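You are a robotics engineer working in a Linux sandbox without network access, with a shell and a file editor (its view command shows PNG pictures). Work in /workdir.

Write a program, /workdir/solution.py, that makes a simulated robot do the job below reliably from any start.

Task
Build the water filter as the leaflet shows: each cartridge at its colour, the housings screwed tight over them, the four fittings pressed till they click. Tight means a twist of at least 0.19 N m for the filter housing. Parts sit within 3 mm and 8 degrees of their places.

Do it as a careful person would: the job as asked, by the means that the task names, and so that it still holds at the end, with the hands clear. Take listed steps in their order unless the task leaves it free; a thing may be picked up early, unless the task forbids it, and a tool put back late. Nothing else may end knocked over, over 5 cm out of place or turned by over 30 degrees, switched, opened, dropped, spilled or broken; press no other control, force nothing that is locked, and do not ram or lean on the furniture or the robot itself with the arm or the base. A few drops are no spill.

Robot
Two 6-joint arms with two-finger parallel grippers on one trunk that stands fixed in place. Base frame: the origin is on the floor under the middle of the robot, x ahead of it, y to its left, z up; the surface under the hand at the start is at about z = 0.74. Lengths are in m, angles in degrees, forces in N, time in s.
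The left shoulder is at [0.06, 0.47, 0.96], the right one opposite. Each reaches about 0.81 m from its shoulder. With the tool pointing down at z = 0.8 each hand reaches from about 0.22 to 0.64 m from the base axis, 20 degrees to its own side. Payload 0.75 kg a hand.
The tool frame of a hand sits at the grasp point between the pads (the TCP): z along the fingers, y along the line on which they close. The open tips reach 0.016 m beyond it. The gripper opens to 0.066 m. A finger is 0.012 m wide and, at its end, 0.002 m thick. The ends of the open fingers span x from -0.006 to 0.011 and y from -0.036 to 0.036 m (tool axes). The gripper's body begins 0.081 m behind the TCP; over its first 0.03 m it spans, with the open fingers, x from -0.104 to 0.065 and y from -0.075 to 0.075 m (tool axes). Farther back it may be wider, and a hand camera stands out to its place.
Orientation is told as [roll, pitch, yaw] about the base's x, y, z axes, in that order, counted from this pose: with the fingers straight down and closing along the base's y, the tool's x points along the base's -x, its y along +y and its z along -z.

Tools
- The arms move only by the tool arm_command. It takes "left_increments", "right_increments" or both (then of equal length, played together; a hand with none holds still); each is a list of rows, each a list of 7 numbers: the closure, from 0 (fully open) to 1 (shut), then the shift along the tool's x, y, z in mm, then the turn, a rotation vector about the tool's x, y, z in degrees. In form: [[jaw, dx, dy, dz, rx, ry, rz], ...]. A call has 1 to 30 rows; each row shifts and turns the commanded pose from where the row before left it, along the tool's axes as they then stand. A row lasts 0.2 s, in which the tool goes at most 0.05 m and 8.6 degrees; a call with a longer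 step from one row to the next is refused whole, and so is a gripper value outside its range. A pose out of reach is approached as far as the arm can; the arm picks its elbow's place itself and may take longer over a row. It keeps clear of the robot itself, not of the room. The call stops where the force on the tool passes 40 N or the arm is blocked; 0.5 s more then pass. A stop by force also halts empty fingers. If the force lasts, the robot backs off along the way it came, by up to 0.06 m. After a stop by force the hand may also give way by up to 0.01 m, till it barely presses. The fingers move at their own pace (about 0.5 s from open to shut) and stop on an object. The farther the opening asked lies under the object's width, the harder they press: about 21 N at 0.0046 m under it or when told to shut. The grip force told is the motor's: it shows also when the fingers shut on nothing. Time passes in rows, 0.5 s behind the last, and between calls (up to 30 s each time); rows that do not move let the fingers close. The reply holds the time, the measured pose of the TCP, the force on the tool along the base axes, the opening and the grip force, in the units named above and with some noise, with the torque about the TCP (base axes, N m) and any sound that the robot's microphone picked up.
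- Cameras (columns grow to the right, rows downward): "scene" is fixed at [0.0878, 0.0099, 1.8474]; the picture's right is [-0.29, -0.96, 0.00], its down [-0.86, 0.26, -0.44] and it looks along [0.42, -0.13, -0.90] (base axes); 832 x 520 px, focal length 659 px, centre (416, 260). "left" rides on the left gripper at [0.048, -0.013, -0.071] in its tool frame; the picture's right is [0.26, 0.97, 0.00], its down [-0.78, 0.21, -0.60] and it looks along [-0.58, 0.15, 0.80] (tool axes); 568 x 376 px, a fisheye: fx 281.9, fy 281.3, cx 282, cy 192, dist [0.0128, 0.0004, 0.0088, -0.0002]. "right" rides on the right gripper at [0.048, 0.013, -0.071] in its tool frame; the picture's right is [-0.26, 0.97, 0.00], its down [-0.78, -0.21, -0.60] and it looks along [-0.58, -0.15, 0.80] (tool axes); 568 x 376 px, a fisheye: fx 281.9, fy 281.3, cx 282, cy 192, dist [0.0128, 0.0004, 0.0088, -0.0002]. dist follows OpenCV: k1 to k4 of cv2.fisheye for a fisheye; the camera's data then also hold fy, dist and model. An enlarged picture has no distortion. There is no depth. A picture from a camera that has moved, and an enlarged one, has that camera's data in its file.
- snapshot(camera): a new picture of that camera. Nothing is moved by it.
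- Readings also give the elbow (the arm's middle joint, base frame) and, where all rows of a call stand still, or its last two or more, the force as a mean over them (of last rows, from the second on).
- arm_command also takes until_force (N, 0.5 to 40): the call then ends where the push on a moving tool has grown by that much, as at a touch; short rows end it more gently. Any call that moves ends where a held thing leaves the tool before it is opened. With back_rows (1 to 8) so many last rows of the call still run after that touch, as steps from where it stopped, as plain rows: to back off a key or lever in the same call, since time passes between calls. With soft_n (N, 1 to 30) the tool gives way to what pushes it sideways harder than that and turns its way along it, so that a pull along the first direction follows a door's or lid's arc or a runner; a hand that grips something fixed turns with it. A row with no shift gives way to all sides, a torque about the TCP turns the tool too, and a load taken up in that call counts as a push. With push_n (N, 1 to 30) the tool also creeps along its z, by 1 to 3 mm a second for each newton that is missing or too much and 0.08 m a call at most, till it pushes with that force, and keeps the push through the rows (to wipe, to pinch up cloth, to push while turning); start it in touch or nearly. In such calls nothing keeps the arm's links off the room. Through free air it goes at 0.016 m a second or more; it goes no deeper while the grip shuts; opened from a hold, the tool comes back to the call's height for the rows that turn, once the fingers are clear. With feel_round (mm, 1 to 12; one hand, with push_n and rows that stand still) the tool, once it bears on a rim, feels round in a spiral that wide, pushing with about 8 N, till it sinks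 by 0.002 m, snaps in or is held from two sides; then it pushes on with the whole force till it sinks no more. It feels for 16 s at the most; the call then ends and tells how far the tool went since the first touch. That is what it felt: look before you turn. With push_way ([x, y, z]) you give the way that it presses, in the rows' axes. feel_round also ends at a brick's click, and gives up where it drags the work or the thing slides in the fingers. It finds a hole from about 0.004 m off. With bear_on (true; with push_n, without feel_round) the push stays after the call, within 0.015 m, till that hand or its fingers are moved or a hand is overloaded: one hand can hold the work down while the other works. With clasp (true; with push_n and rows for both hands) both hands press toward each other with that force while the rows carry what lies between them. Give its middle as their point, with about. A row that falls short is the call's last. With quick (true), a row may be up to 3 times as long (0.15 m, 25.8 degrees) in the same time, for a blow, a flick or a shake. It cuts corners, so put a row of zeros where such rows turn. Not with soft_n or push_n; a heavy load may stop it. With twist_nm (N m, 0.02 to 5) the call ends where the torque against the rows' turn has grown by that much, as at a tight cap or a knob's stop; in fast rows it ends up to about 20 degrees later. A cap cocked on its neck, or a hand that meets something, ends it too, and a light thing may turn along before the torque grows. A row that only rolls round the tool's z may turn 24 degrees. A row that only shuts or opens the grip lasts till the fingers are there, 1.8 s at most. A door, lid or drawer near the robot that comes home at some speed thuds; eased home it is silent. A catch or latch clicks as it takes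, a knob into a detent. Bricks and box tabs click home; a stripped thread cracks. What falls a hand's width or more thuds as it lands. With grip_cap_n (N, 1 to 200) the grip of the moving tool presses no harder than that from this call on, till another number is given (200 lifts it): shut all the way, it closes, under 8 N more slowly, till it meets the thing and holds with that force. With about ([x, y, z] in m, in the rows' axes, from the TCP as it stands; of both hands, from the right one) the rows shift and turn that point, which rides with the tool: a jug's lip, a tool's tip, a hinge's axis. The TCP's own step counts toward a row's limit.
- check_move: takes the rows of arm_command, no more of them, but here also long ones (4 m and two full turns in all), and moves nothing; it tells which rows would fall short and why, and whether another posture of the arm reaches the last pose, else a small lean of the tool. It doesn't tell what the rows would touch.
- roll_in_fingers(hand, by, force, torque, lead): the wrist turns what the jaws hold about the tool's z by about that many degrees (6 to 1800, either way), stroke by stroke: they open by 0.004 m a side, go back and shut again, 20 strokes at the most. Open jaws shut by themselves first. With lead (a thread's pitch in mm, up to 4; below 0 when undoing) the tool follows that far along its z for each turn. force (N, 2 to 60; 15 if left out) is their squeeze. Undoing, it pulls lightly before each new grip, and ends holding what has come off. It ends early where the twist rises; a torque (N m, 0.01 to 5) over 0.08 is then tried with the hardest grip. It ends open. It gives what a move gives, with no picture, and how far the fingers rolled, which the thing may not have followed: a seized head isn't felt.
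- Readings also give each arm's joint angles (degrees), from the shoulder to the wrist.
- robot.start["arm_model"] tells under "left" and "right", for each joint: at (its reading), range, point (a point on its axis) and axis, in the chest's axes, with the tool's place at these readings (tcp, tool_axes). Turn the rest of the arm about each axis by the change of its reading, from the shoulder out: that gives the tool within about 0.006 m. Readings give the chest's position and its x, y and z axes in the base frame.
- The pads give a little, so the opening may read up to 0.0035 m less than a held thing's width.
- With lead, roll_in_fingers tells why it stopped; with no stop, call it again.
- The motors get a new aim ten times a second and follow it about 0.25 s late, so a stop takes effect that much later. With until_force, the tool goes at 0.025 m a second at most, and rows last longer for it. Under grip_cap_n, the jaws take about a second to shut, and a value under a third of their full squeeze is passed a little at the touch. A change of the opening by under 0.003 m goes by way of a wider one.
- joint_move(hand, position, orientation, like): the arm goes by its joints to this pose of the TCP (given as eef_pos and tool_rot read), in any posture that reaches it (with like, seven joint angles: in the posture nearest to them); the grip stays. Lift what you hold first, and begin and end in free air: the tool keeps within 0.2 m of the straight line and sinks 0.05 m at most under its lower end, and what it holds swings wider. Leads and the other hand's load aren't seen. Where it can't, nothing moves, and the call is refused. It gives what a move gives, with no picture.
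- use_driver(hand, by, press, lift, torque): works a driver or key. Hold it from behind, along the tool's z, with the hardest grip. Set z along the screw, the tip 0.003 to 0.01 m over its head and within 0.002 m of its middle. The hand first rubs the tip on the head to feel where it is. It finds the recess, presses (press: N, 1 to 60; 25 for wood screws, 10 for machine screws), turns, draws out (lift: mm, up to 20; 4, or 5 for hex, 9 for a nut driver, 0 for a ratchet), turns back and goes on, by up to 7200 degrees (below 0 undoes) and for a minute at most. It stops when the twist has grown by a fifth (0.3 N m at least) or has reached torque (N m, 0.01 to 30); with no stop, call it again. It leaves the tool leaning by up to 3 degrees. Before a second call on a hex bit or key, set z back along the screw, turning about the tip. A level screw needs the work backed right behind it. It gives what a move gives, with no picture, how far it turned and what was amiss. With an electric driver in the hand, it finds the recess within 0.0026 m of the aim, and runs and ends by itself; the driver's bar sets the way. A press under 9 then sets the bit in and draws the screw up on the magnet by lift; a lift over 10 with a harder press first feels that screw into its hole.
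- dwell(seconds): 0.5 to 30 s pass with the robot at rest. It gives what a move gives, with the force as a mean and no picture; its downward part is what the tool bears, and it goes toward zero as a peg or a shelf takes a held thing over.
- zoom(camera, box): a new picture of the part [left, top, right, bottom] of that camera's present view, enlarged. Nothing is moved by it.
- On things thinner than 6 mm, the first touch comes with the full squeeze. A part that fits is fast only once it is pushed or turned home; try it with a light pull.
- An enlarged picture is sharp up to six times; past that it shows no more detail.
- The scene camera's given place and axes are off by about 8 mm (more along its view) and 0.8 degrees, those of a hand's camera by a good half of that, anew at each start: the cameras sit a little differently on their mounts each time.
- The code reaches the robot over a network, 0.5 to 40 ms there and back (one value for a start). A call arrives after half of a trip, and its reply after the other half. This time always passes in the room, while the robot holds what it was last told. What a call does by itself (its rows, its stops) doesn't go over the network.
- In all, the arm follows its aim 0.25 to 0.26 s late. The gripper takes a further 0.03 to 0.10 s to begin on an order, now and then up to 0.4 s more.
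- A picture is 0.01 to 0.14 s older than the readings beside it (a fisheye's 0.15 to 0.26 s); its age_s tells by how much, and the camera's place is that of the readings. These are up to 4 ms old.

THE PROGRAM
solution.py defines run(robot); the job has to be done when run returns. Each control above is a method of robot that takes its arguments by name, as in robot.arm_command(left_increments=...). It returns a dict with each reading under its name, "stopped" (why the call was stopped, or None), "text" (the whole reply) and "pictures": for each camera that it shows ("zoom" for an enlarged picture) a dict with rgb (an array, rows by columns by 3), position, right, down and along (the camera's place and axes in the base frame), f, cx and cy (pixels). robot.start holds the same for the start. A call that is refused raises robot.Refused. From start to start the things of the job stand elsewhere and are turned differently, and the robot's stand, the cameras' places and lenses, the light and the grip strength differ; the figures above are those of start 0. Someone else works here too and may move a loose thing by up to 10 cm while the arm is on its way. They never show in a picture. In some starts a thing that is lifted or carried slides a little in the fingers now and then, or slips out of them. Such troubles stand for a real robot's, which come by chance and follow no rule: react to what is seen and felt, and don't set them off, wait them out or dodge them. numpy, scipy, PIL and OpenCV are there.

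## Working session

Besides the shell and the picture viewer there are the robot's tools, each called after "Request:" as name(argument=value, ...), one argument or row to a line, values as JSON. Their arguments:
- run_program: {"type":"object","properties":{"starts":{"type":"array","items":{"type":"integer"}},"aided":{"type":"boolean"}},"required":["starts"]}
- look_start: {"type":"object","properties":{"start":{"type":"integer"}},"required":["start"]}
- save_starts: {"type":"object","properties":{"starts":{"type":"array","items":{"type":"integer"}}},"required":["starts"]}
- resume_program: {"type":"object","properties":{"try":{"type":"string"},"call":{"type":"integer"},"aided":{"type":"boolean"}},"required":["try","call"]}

Start 0 reads:
time_s: 0.0
left_eef_pos: [0.3958, 0.6046, 0.9644]
left_tool_rot: [-0.8, 1.9, 0.0]
left_contact_force: [0.4, 0.5, 0.1]
left_wrist_torque: [-0.02, -0.01, -0.02]
left_finger_gap: 0.0661
left_finger_force: 0.0
left_joint angles: [-21.9, 4.5, 0.0, 103.0, 0.0, 74.6, -21.9]
left_elbow: [0.1374, 0.4999, 1.2541]
right_eef_pos: [0.3951, -0.3698, 1.0544]
right_tool_rot: [-0.3, 0.4, 0.1]
right_contact_force: [-0.4, 0.0, 0.2]
right_wrist_torque: [0.0, 0.02, -0.01]
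right_finger_gap: 0.0658
right_finger_force: 0.1
right_joint angles: [16.8, -1.5, 0.0, 92.9, -0.1, 89.1, 16.6]
right_elbow: [0.1092, -0.454, 1.26]
chest position: [-0.0001, -0.0, 0.96]
chest axes: [[1.0, -0.0004, 0.0], [0.0004, 1.0, 0.0], [0.0, 0.0, 1.0]]
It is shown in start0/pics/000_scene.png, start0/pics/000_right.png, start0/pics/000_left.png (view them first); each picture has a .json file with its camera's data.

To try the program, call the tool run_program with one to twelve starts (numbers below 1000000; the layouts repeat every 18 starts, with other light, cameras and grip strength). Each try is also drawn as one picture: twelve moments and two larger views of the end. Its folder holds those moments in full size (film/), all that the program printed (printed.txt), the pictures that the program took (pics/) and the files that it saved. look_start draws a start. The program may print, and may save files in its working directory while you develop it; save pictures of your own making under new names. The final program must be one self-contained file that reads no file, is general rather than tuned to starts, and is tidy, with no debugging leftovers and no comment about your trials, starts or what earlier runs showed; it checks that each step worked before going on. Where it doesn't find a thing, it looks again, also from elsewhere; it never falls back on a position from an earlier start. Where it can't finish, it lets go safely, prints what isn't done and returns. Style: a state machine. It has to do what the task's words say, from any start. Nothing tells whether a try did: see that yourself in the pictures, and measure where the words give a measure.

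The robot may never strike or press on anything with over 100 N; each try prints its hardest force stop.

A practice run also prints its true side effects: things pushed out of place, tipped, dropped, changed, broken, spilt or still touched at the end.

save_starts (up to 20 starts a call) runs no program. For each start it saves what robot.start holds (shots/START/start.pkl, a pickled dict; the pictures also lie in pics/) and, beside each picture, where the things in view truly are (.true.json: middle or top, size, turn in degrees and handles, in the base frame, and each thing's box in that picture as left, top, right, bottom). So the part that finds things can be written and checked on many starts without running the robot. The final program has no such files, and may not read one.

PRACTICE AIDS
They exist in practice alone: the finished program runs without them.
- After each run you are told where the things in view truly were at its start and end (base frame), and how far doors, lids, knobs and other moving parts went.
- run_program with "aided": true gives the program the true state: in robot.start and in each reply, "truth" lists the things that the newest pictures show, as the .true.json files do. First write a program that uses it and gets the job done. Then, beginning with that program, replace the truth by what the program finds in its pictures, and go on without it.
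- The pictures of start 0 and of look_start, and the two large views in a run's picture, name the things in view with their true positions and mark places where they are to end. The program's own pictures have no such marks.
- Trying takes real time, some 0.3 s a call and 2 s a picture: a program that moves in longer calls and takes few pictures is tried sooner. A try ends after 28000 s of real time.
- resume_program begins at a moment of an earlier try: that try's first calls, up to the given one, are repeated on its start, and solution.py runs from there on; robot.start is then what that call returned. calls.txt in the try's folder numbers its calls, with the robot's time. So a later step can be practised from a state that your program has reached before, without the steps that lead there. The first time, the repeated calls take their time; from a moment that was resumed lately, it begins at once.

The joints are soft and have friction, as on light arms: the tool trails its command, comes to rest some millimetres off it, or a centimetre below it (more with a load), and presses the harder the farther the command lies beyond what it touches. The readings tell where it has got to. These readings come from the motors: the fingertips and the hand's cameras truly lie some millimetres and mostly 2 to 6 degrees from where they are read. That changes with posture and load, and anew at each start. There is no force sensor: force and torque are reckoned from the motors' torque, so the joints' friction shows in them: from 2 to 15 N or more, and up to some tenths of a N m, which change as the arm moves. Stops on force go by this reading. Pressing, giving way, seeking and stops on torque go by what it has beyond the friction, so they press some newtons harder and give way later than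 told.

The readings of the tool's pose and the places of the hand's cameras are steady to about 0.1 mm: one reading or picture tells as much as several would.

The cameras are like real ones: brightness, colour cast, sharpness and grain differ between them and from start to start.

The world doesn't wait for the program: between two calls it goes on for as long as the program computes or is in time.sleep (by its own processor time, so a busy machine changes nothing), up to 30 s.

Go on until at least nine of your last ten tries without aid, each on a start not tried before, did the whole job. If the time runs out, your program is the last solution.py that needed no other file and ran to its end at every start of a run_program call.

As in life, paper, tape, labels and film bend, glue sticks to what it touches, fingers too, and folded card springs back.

```bash
cd /workdir; ls -laR . | head -50; cat start0/pics/*.json; nproc; free -g; python3 -c "import cv2, scipy, numpy; print(cv2.__version__, scipy.__version__, numpy.__version__)"; python3 --version; pip list 2>/dev/null
```

```text
.:
total 16
drwxr-xr-x  4 agent agent 4096 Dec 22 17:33 .
drwxr-xr-x 22 root  root  4096 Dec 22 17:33 ..
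drwxr-xr-x  2 agent agent 4096 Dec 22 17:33 pics
drwxr-xr-x  3 agent agent 4096 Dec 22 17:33 start0

./pics:
total 8
drwxr-xr-x 2 agent agent 4096 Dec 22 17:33 .
drwxr-xr-x 4 agent agent 4096 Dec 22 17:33 ..

./start0:
total 12
drwxr-xr-x 3 agent agent 4096 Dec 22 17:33 .
drwxr-xr-x 4 agent agent 4096 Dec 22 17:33 ..
drwxr-xr-x 2 agent agent 4096 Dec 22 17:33 pics

./start0/pics:
total 1120
drwxr-xr-x 2 agent agent   4096 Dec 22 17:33 .
drwxr-xr-x 3 agent agent   4096 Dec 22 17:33 ..
-rw-r--r-- 1 agent agent    272 Jan  1  1970 000_left.json
-rw-r--r-- 1 agent agent 256067 Jan  1  1970 000_left.png
-rw-r--r-- 1 agent agent    277 Jan  1  1970 000_right.json
-rw-r--r-- 1 agent agent 298484 Jan  1  1970 000_right.png
-rw-r--r-- 1 agent agent    195 Jan  1  1970 000_scene.json
-rw-r--r-- 1 agent agent 568440 Jan  1  1970 000_scene.png
{"position": [0.3498, 0.5932, 1.0379], "right": [-0.2564, 0.9666, -0.003], "down": [0.7963, 0.213, 0.5662], "along": [0.5479, 0.1429, -0.8242], "f": 281.9, "cx": 282.0, "cy": 192.0, "fy": 281.3, "dist": [0.0128, 0.0004, 0.0088, -0.0002], "model": "fisheye", "age_s": 0.17}{"position": [0.3474, -0.3567, 1.1254], "right": [0.2551, 0.9669, -0.0056], "down": [0.7804, -0.2025, 0.5915], "along": [0.5709, -0.1553, -0.8062], "f": 281.9, "cx": 282.0, "cy": 192.0, "fy": 281.3, "dist": [0.0128, 0.0004, 0.0088, -0.0002], "model": "fisheye", "age_s": 0.171}{"position": [0.0878, 0.0099, 1.8474], "right": [-0.2924, -0.9563, 0.0], "down": [-0.8588, 0.2626, -0.44], "along": [0.4207, -0.1287, -0.898], "f": 658.6, "cx": 416.0, "cy": 260.0, "age_s": 0.03}2
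               total        used        free      shared  buff/cache   available
Mem:               3           0           3           0           0           3
Swap:              0           0           0
4.12.0 1.16.1 2.3.5
Python 3.13.15
```

View /workdir/start0/pics/000_scene.png

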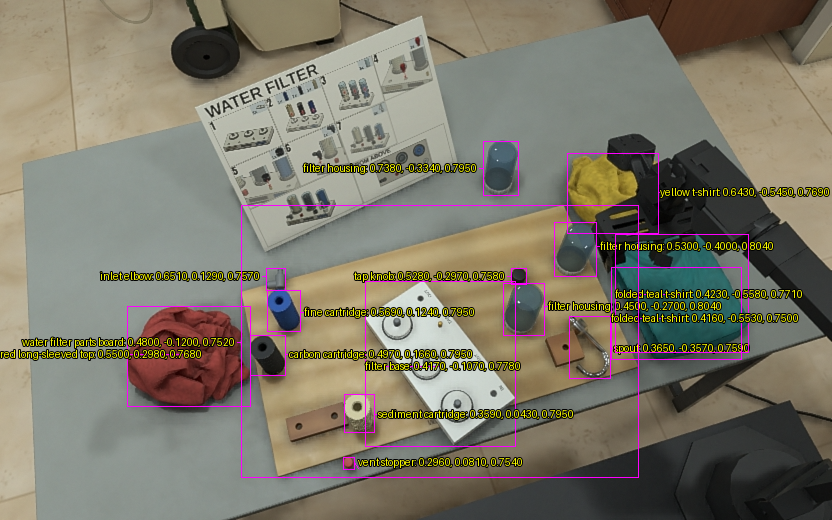

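View /workdir/start0/pics/000_right.png

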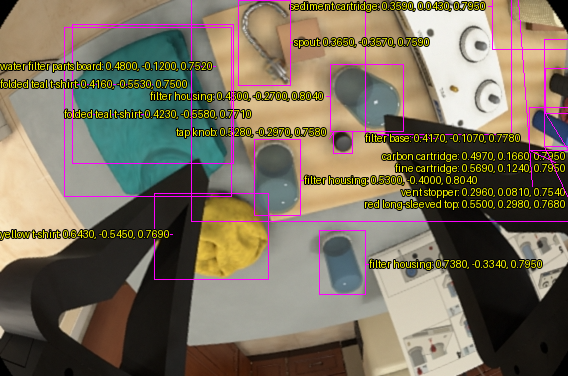

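View /workdir/start0/pics/000_left.png

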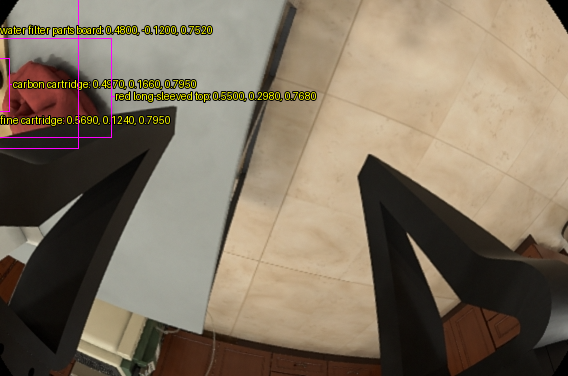

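Request:
save_starts(
  starts=[0,1,2,3,4,5,6,7,8,9,10,11,12,13,14,15,16,17],
)

```text
shots/0: start.pkl, pics/000_scene.true.json, pics/000_right.true.json, pics/000_left.true.json
shots/1: start.pkl, pics/000_scene.true.json, pics/000_right.true.json, pics/000_left.true.json
shots/2: start.pkl, pics/000_scene.true.json, pics/000_right.true.json, pics/000_left.true.json
shots/3: start.pkl, pics/000_scene.true.json, pics/000_right.true.json, pics/000_left.true.json
shots/4: start.pkl, pics/000_scene.true.json, pics/000_right.true.json, pics/000_left.true.json
shots/5: start.pkl, pics/000_scene.true.json, pics/000_right.true.json, pics/000_left.true.json
shots/6: start.pkl, pics/000_scene.true.json, pics/000_right.true.json, pics/000_left.true.json
shots/7: start.pkl, pics/000_scene.true.json, pics/000_right.true.json, pics/000_left.true.json
shots/8: start.pkl, pics/000_scene.true.json, pics/000_right.true.json, pics/000_left.true.json
shots/9: start.pkl, pics/000_scene.true.json, pics/000_right.true.json, pics/000_left.true.json
shots/10: start.pkl, pics/000_scene.true.json, pics/000_right.true.json, pics/000_left.true.json
shots/11: start.pkl, pics/000_scene.true.json, pics/000_right.true.json, pics/000_left.true.json
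shots/12: start.pkl, pics/000_scene.true.json, pics/000_right.true.json, pics/000_left.true.json
shots/13: start.pkl, pics/000_scene.true.json, pics/000_right.true.json, pics/000_left.true.json
shots/14: start.pkl, pics/000_scene.true.json, pics/000_right.true.json, pics/000_left.true.json
shots/15: start.pkl, pics/000_scene.true.json, pics/000_right.true.json, pics/000_left.true.json
shots/16: start.pkl, pics/000_scene.true.json, pics/000_right.true.json, pics/000_left.true.json
shots/17: start.pkl, pics/000_scene.true.json, pics/000_right.true.json, pics/000_left.true.json
```

```bash
cd /workdir; ls -R shots/0; cat shots/0/pics/000_scene.true.json; python3 -c "
import pickle
s=pickle.load(open('shots/0/start.pkl','rb'))
for k,v in s.items():
    if k!='pictures': print(k,':',v)
for k,v in s['pictures'].items():
    print(k,{a:(b if a!='rgb' else b.shape) for a,b in v.items()})
"
```

```text
shots/0:
pics
start.pkl

shots/0/pics:
000_left.json
000_left.png
000_left.true.json
000_right.json
000_right.png
000_right.true.json
000_scene.json
000_scene.png
000_scene.true.json
{"time_s": 0.0, "things": [{"name": "filter base", "centre": [0.417, -0.107, 0.778], "size": [0.26, 0.124, 0.059], "yaw": 19.0, "tilt": 0, "foot_top_z": [0.749, 0.808], "box": [365, 281, 515, 446]}, {"name": "sediment cartridge", "centre": [0.359, 0.043, 0.795], "size": [0.039, 0.039, 0.092], "yaw": -155.0, "tilt": 0, "foot_top_z": [0.749, 0.841], "box": [344, 394, 374, 432]}, {"name": "carbon cartridge", "centre": [0.497, 0.166, 0.795], "size": [0.039, 0.039, 0.092], "yaw": 13.0, "tilt": 0, "foot_top_z": [0.749, 0.841], "box": [250, 335, 285, 375]}, {"name": "fine cartridge", "centre": [0.569, 0.124, 0.795], "size": [0.039, 0.039, 0.092], "yaw": 22.0, "tilt": 0, "foot_top_z": [0.749, 0.841], "box":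 [267, 290, 300, 331]}, {"name": "filter housing", "centre": [0.45, -0.27, 0.804], "size": [0.056, 0.056, 0.111], "yaw": 97.0, "tilt": 0, "foot_top_z": [0.749, 0.86], "box": [503, 283, 544, 335]}, {"name": "filter housing", "centre": [0.53, -0.4, 0.804], "size": [0.056, 0.056, 0.111], "yaw": -90.0, "tilt": 0, "foot_top_z": [0.749, 0.86], "box": [554, 222, 596, 276]}, {"name": "filter housing", "centre": [0.738, -0.334, 0.795], "size": [0.056, 0.056, 0.111], "yaw": 111.0, "tilt": 0, "foot_top_z": [0.74, 0.851], "box": [483, 141, 518, 195]}, {"name": "vent stopper", "centre": [0.296, 0.081, 0.754], "size": [0.016, 0.016, 0.029], "yaw": -150.0, "tilt": 0, "foot_top_z": [0.74, 0.769], "box": [343, 457, 354, 469]}, {"name": "tap knob", "centre": [0.528, -0.297, 0.758], "size": [0.026, 0.026, 0.019], "yaw": -172.0, "tilt": 0, "foot_top_z": [0.749, 0.768], "box": [511, 268, 526, 284]}, {"name": "inlet elbow", "centre": [0.651, 0.129, 0.757], "size": [0.034, 0.018, 0.039], "yaw": -102.0, "tilt": 90, "foot_top_z": [0.747, 0.768], "box": [266, 268, 285, 290]}, {"name": "spout", "centre": [0.365, -0.357, 0.759], "size": [0.025, 0.069, 0.11], "yaw": 12.0, "tilt": 96, "foot_top_z": [0.74, 0.777], "box": [569, 316, 610, 378]}, {"name": "folded teal t-shirt", "centre": [0.423, -0.558, 0.771], "size": [0.189, 0.229, 0.021], "yaw": -89.0, "tilt": 0, "foot_top_z": [0.761, 0.782], "box": [615, 234, 748, 352]}, {"name": "folded teal t-shirt", "centre": [0.416, -0.553, 0.75], "size": [0.189, 0.229, 0.021], "yaw": -91.0, "tilt": 0, "foot_top_z": [0.74, 0.761], "box": [611, 267, 741, 359]}, {"name": "red long-sleeved top", "centre": [0.55, 0.298, 0.768], "corners": [[0.602, 0.224, 0.765], [0.628, 0.357, 0.745], [0.525, 0.399, 0.768], [0.465, 0.255, 0.751]], "top_z": 0.832, "own_corners": [[0.563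, 0.214, 0.744], [0.519, 0.223, 0.741], [0.477, 0.302, 0.755], [0.548, 0.358, 0.755]], "lies_open": 0.15, "neck": [0.469, 0.319, 0.753], "box": [127, 306, 250, 406]}, {"name": "water filter parts board", "centre": [0.48, -0.12, 0.752], "size": [0.634, 0.34, 0.025], "yaw": -90.0, "tilt": 0, "foot_top_z": [0.74, 0.765], "box": [241, 205, 638, 477]}, {"name": "yellow t-shirt", "centre": [0.643, -0.545, 0.769], "corners": [[0.64, -0.654, 0.742], [0.74, -0.58, 0.742], [0.651, -0.447, 0.776], [0.546, -0.55, 0.746]], "top_z": 0.831, "own_corners": [[0.692, -0.565, 0.742], [0.626, -0.56, 0.741], [0.558, -0.565, 0.741], [0.709, -0.507, 0.741]], "lies_open": 0.2, "neck": [0.589, -0.53, 0.762], "box": [567, 153, 658, 233]}]}stopped : None
text : time_s: 0.0
left_eef_pos: [0.3958, 0.6046, 0.9644]
left_tool_rot: [-0.8, 1.9, 0.0]
left_contact_force: [0.4, 0.5, 0.1]
left_wrist_torque: [-0.02, -0.01, -0.02]
left_finger_gap: 0.0661
left_finger_force: 0.0
left_joint angles: [-21.9, 4.5, 0.0, 103.0, 0.0, 74.6, -21.9]
left_elbow: [0.1374, 0.4999, 1.2541]
right_eef_pos: [0.3951, -0.3698, 1.0544]
right_tool_rot: [-0.3, 0.4, 0.1]
right_contact_force: [-0.4, 0.0, 0.2]
right_wrist_torque: [0.0, 0.02, -0.01]
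right_finger_gap: 0.0658
right_finger_force: 0.1
right_joint angles: [16.8, -1.5, 0.0, 92.9, -0.1, 89.1, 16.6]
right_elbow: [0.1092, -0.454, 1.26]
chest position: [-0.0001, -0.0, 0.96]
chest axes: [[1.0, -0.0004, 0.0], [0.0004, 1.0, 0.0], [0.0, 0.0, 1.0]]
time_s : 0.0
left_eef_pos : [0.3958, 0.6046, 0.9644]
left_tool_rot : [-0.8, 1.9, 0.0]
left_contact_force : [0.4, 0.5, 0.1]
left_wrist_torque : [-0.02, -0.01, -0.02]
left_finger_gap : 0.0661
left_finger_force : 0.0
left_joint angles : [-21.9, 4.5, 0.0, 103.0, 0.0, 74.6, -21.9]
left_elbow : [0.1374, 0.4999, 1.2541]
right_eef_pos : [0.3951, -0.3698, 1.0544]
right_tool_rot : [-0.3, 0.4, 0.1]
right_contact_force : [-0.4, 0.0, 0.2]
right_wrist_torque : [0.0, 0.02, -0.01]
right_finger_gap : 0.0658
right_finger_force : 0.1
right_joint angles : [16.8, -1.5, 0.0, 92.9, -0.1, 89.1, 16.6]
right_elbow : [0.1092, -0.454, 1.26]
chest position : [-0.0001, -0.0, 0.96]
chest axes : [[1.0, -0.0004, 0.0], [0.0004, 1.0, 0.0], [0.0, 0.0, 1.0]]
arm_model : {'left': {'at': [-21.9, 4.49, 0.0, 103.04, -0.04, 74.59, -21.86], 'range': [[-175.0, 175.0], [-104.0, 70.0], [0.0, 0.0], [2.0, 178.0], [-175.0, 175.0], [-105.0, 126.0], [-175.0, 175.0]], 'point': [[0.06, 0.47, -0.0481], [0.06, 0.47, 0.0], [0.06, 0.47, 0.0], [0.1369, 0.5009, 0.2944], [0.3138, 0.572, 0.2342], [0.4023, 0.6076, 0.2041], [0.3987, 0.6062, 0.0994]], 'axis': [[0.0, 0.0, -1.0], [-0.373, 0.9279, 0.0], [0.0, 0.0, 0.0], [-0.373, 0.9279, 0.0], [-0.8848, -0.3556, 0.3011], [-0.3728, 0.9279, 0.0006], [0.0346, 0.0132, 0.9993]], 'slides': [False, False, False, False, False, False, False], 'tcp': [0.3955, 0.6049, 0.0045], 'tool_axes': [[-0.9994, -0.0011, 0.0338], [-0.0016, 0.9999, -0.0132], [-0.0338, -0.0132, -0.9993]]}, 'right': {'at': [16.76, -1.49, 0.0, 92.88, -0.13, 89.06, 16.59], 'range':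 [[-175.0, 175.0], [-104.0, 70.0], [0.0, 0.0], [2.0, 178.0], [-175.0, 175.0], [-105.0, 126.0], [-175.0, 175.0]], 'point': [[0.06, -0.47, -0.048], [0.06, -0.47, 0.0], [0.06, -0.47, 0.0], [0.1096, -0.4551, 0.3014], [0.301, -0.3974, 0.2966], [0.3967, -0.3686, 0.2941], [0.396, -0.3691, 0.1894]], 'axis': [[0.0, 0.0, 1.0], [-0.2883, 0.9575, 0.0], [0.0, 0.0, 0.0], [-0.2883, 0.9575, 0.0], [0.9573, 0.2882, -0.0243], [-0.2884, 0.9575, -0.0023], [-0.0069, -0.0045, -1.0]], 'slides': [False, False, False, False, False, False, False], 'tcp': [0.3954, -0.3695, 0.0944], 'tool_axes': [[-1.0, -0.0022, 0.0061], [-0.0022, 1.0, -0.0045], [-0.0061, -0.0045, -1.0]]}}
scene {'position': array([0.0878, 0.0099, 1.8474]), 'right': array([-0.2924, -0.9563,  0.    ]), 'down': array([-0.8588,  0.2626, -0.44  ]), 'along': array([ 0.4207, -0.1287, -0.898 ]), 'f': 658.6, 'cx': 416.0, 'cy': 260.0, 'age_s': 0.03, 'rgb': (520, 832, 3)}
right {'position': array([ 0.3474, -0.3567,  1.1254]), 'right': array([ 0.2551,  0.9669, -0.0056]), 'down': array([ 0.7804, -0.2025,  0.5915]), 'along': array([ 0.5709, -0.1553, -0.8062]), 'f': 281.9, 'cx': 282.0, 'cy': 192.0, 'fy': 281.3, 'dist': array([ 0.0128,  0.0004,  0.0088, -0.0002]), 'model': 'fisheye', 'age_s': 0.171, 'rgb': (376, 568, 3)}
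left {'position': array([0.3498, 0.5932, 1.0379]), 'right': array([-0.2564,  0.9666, -0.003 ]), 'down': array([0.7963, 0.213 , 0.5662]), 'along': array([ 0.5479,  0.1429, -0.8242]), 'f': 281.9, 'cx': 282.0, 'cy': 192.0, 'fy': 281.3, 'dist': array([ 0.0128,  0.0004,  0.0088, -0.0002]), 'model': 'fisheye', 'age_s': 0.17, 'rgb': (376, 568, 3)}
```

```bash
cd /workdir; python3 -c "
from PIL import Image
for k in range(3):
    W=Image.new('RGB',(832*2,520*3))
    for i in range(6):
        W.paste(Image.open(f'shots/{k*6+i}/pics/000_scene.png'),((i%2)*832,(i//2)*520))
    W.save(f'pics/m{k}.png')
"
python3 - <<'E'
import json
for s in range(18):
    d=json.load(open(f'/workdir/shots/{s}/pics/000_scene.true.json'))
    print(s)
    for t in d['things']:
        if 'size' in t and any(w in t['name'] for w in ['filter','cartridge','stopper','knob','elbow','spout']):
            print('   ',t['name'],t['centre'],t['size'],t['yaw'],t['tilt'],t['foot_top_z'])
        else: print('   --',t['name'])
    if s>3: break
E
```

```text
0
    filter base [0.417, -0.107, 0.778] [0.26, 0.124, 0.059] 19.0 0 [0.749, 0.808]
    sediment cartridge [0.359, 0.043, 0.795] [0.039, 0.039, 0.092] -155.0 0 [0.749, 0.841]
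    carbon cartridge [0.497, 0.166, 0.795] [0.039, 0.039, 0.092] 13.0 0 [0.749, 0.841]
    fine cartridge [0.569, 0.124, 0.795] [0.039, 0.039, 0.092] 22.0 0 [0.749, 0.841]
    filter housing [0.45, -0.27, 0.804] [0.056, 0.056, 0.111] 97.0 0 [0.749, 0.86]
    filter housing [0.53, -0.4, 0.804] [0.056, 0.056, 0.111] -90.0 0 [0.749, 0.86]
    filter housing [0.738, -0.334, 0.795] [0.056, 0.056, 0.111] 111.0 0 [0.74, 0.851]
    vent stopper [0.296, 0.081, 0.754] [0.016, 0.016, 0.029] -150.0 0 [0.74, 0.769]
    tap knob [0.528, -0.297, 0.758] [0.026, 0.026, 0.019] -172.0 0 [0.749, 0.768]
    inlet elbow [0.651, 0.129, 0.757] [0.034, 0.018, 0.039] -102.0 90 [0.747, 0.768]
    spout [0.365, -0.357, 0.759] [0.025, 0.069, 0.11] 12.0 96 [0.74, 0.777]
   -- folded teal t-shirt
   -- folded teal t-shirt
   -- red long-sleeved top
    water filter parts board [0.48, -0.12, 0.752] [0.634, 0.34, 0.025] -90.0 0 [0.74, 0.765]
   -- yellow t-shirt
1
    filter base [0.417, -0.167, 0.778] [0.26, 0.124, 0.059] -93.0 0 [0.749, 0.808]
    sediment cartridge [0.466, 0.047, 0.795] [0.039, 0.039, 0.092] 127.0 0 [0.749, 0.841]
    carbon cartridge [0.536, 0.116, 0.795] [0.039, 0.039, 0.092] 166.0 0 [0.749, 0.841]
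    fine cartridge [0.682, 0.093, 0.795] [0.039, 0.039, 0.092] 148.0 0 [0.749, 0.841]
    filter housing [0.5, -0.399, 0.804] [0.056, 0.056, 0.111] -31.0 0 [0.749, 0.86]
    filter housing [0.58, -0.45, 0.804] [0.056, 0.056, 0.111] -90.0 0 [0.749, 0.86]
    filter housing [0.775, -0.301, 0.767] [0.056, 0.056, 0.111] -87.0 90 [0.729, 0.806]
    vent stopper [0.426, 0.123, 0.763] [0.016, 0.016, 0.029] 48.0 0 [0.749, 0.778]
    tap knob [0.335, -0.368, 0.749] [0.026, 0.026, 0.019] 53.0 0 [0.74, 0.759]
    inlet elbow [0.58, 0.043, 0.757] [0.034, 0.018, 0.039] 29.0 90 [0.747, 0.768]
    spout [0.513, -0.173, 0.759] [0.025, 0.069, 0.11] -90.0 96 [0.74, 0.777]
    water filter parts board [0.53, -0.17, 0.752] [0.634, 0.34, 0.025] -90.0 0 [0.74, 0.765]
   -- folded teal t-shirt
   -- folded teal t-shirt
   -- red long-sleeved top
2
    filter base [0.595, -0.221, 0.777] [0.26, 0.124, 0.059] -29.0 1 [0.744, 0.81]
    sediment cartridge [0.467, 0.021, 0.795] [0.039, 0.039, 0.092] 73.0 0 [0.749, 0.841]
    carbon cartridge [0.559, 0.057, 0.795] [0.039, 0.039, 0.092] 145.0 0 [0.749, 0.841]
    fine cartridge [0.644, 0.011, 0.795] [0.039, 0.039, 0.092] -66.0 0 [0.749, 0.841]
    filter housing [0.493, -0.4, 0.804] [0.056, 0.056, 0.111] -155.0 0 [0.749, 0.86]
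    filter housing [0.53, -0.5, 0.804] [0.056, 0.056, 0.111] -90.0 0 [0.749, 0.86]
    filter housing [0.645, -0.398, 0.804] [0.056, 0.056, 0.111] -37.0 0 [0.749, 0.86]
    vent stopper [0.302, -0.297, 0.754] [0.016, 0.016, 0.029] -177.0 0 [0.74, 0.769]
    tap knob [0.287, -0.108, 0.749] [0.026, 0.026, 0.019] -80.0 0 [0.74, 0.759]
    inlet elbow [0.298, 0.117, 0.748] [0.034, 0.018, 0.039] -101.0 90 [0.738, 0.759]
    spout [0.352, -0.15, 0.759] [0.025, 0.069, 0.11] -48.0 96 [0.74, 0.777]
   -- red long-sleeved top
    water filter parts board [0.48, -0.22, 0.752] [0.634, 0.34, 0.025] -90.0 0 [0.74, 0.765]
   -- folded teal t-shirt
   -- folded teal t-shirt
3
    filter base [0.593, -0.02, 0.777] [0.26, 0.124, 0.059] -24.0 1 [0.744, 0.809]
    sediment cartridge [0.424, 0.171, 0.795] [0.039, 0.039, 0.092] -77.0 0 [0.749, 0.841]
    carbon cartridge [0.549, 0.201, 0.795] [0.039, 0.039, 0.092] -70.0 0 [0.749, 0.841]
    fine cartridge [0.626, 0.185, 0.795] [0.039, 0.039, 0.092] -81.0 0 [0.749, 0.841]
    filter housing [0.47, -0.27, 0.804] [0.056, 0.056, 0.111] -90.0 0 [0.749, 0.86]
    filter housing [0.53, -0.35, 0.804] [0.056, 0.056, 0.111] -90.0 0 [0.749, 0.86]
    filter housing [0.638, -0.186, 0.804] [0.056, 0.056, 0.111] -116.0 0 [0.749, 0.86]
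    vent stopper [0.29, -0.075, 0.754] [0.016, 0.016, 0.029] -67.0 0 [0.74, 0.769]
    tap knob [0.342, -0.07, 0.758] [0.026, 0.026, 0.019] -157.0 0 [0.749, 0.768]
    inlet elbow [0.301, -0.143, 0.753] [0.034, 0.018, 0.039] 173.0 90 [0.737, 0.769]
    spout [0.547, -0.279, 0.759] [0.025, 0.069, 0.11] 21.0 96 [0.74, 0.777]
   -- folded teal t-shirt
   -- folded teal t-shirt
    water filter parts board [0.48, -0.07, 0.752] [0.634, 0.34, 0.025] -90.0 0 [0.74, 0.765]
   -- yellow t-shirt
   -- red long-sleeved top
4
    filter base [0.399, -0.216, 0.778] [0.26, 0.124, 0.059] -164.0 0 [0.749, 0.808]
    sediment cartridge [0.382, 0.025, 0.795] [0.039, 0.039, 0.092] 39.0 0 [0.749, 0.841]
    carbon cartridge [0.498, 0.102, 0.795] [0.039, 0.039, 0.092] -102.0 0 [0.749, 0.841]
    fine cartridge [0.557, -0.015, 0.795] [0.039, 0.039, 0.092] -7.0 0 [0.749, 0.841]
    filter housing [0.454, -0.364, 0.804] [0.056, 0.056, 0.111] -48.0 0 [0.749, 0.86]
    filter housing [0.48, -0.45, 0.804] [0.056, 0.056, 0.111] -90.0 0 [0.749, 0.86]
    filter housing [0.654, -0.328, 0.774] [0.056, 0.056, 0.111] -86.0 83 [0.735, 0.813]
    vent stopper [0.289, -0.068, 0.763] [0.016, 0.016, 0.029] 81.0 0 [0.749, 0.778]
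    tap knob [0.249, 0.026, 0.754] [0.026, 0.026, 0.019] -151.0 26 [0.738, 0.771]
    inlet elbow [0.484, -0.003, 0.757] [0.034, 0.018, 0.039] 25.0 90 [0.747, 0.768]
    spout [0.606, -0.206, 0.754] [0.025, 0.069, 0.11] -169.0 97 [0.729, 0.779]
    water filter parts board [0.43, -0.17, 0.752] [0.634, 0.34, 0.025] -90.0 0 [0.74, 0.765]
   -- red long-sleeved top
   -- folded teal t-shirt
   -- folded teal t-shirt
```

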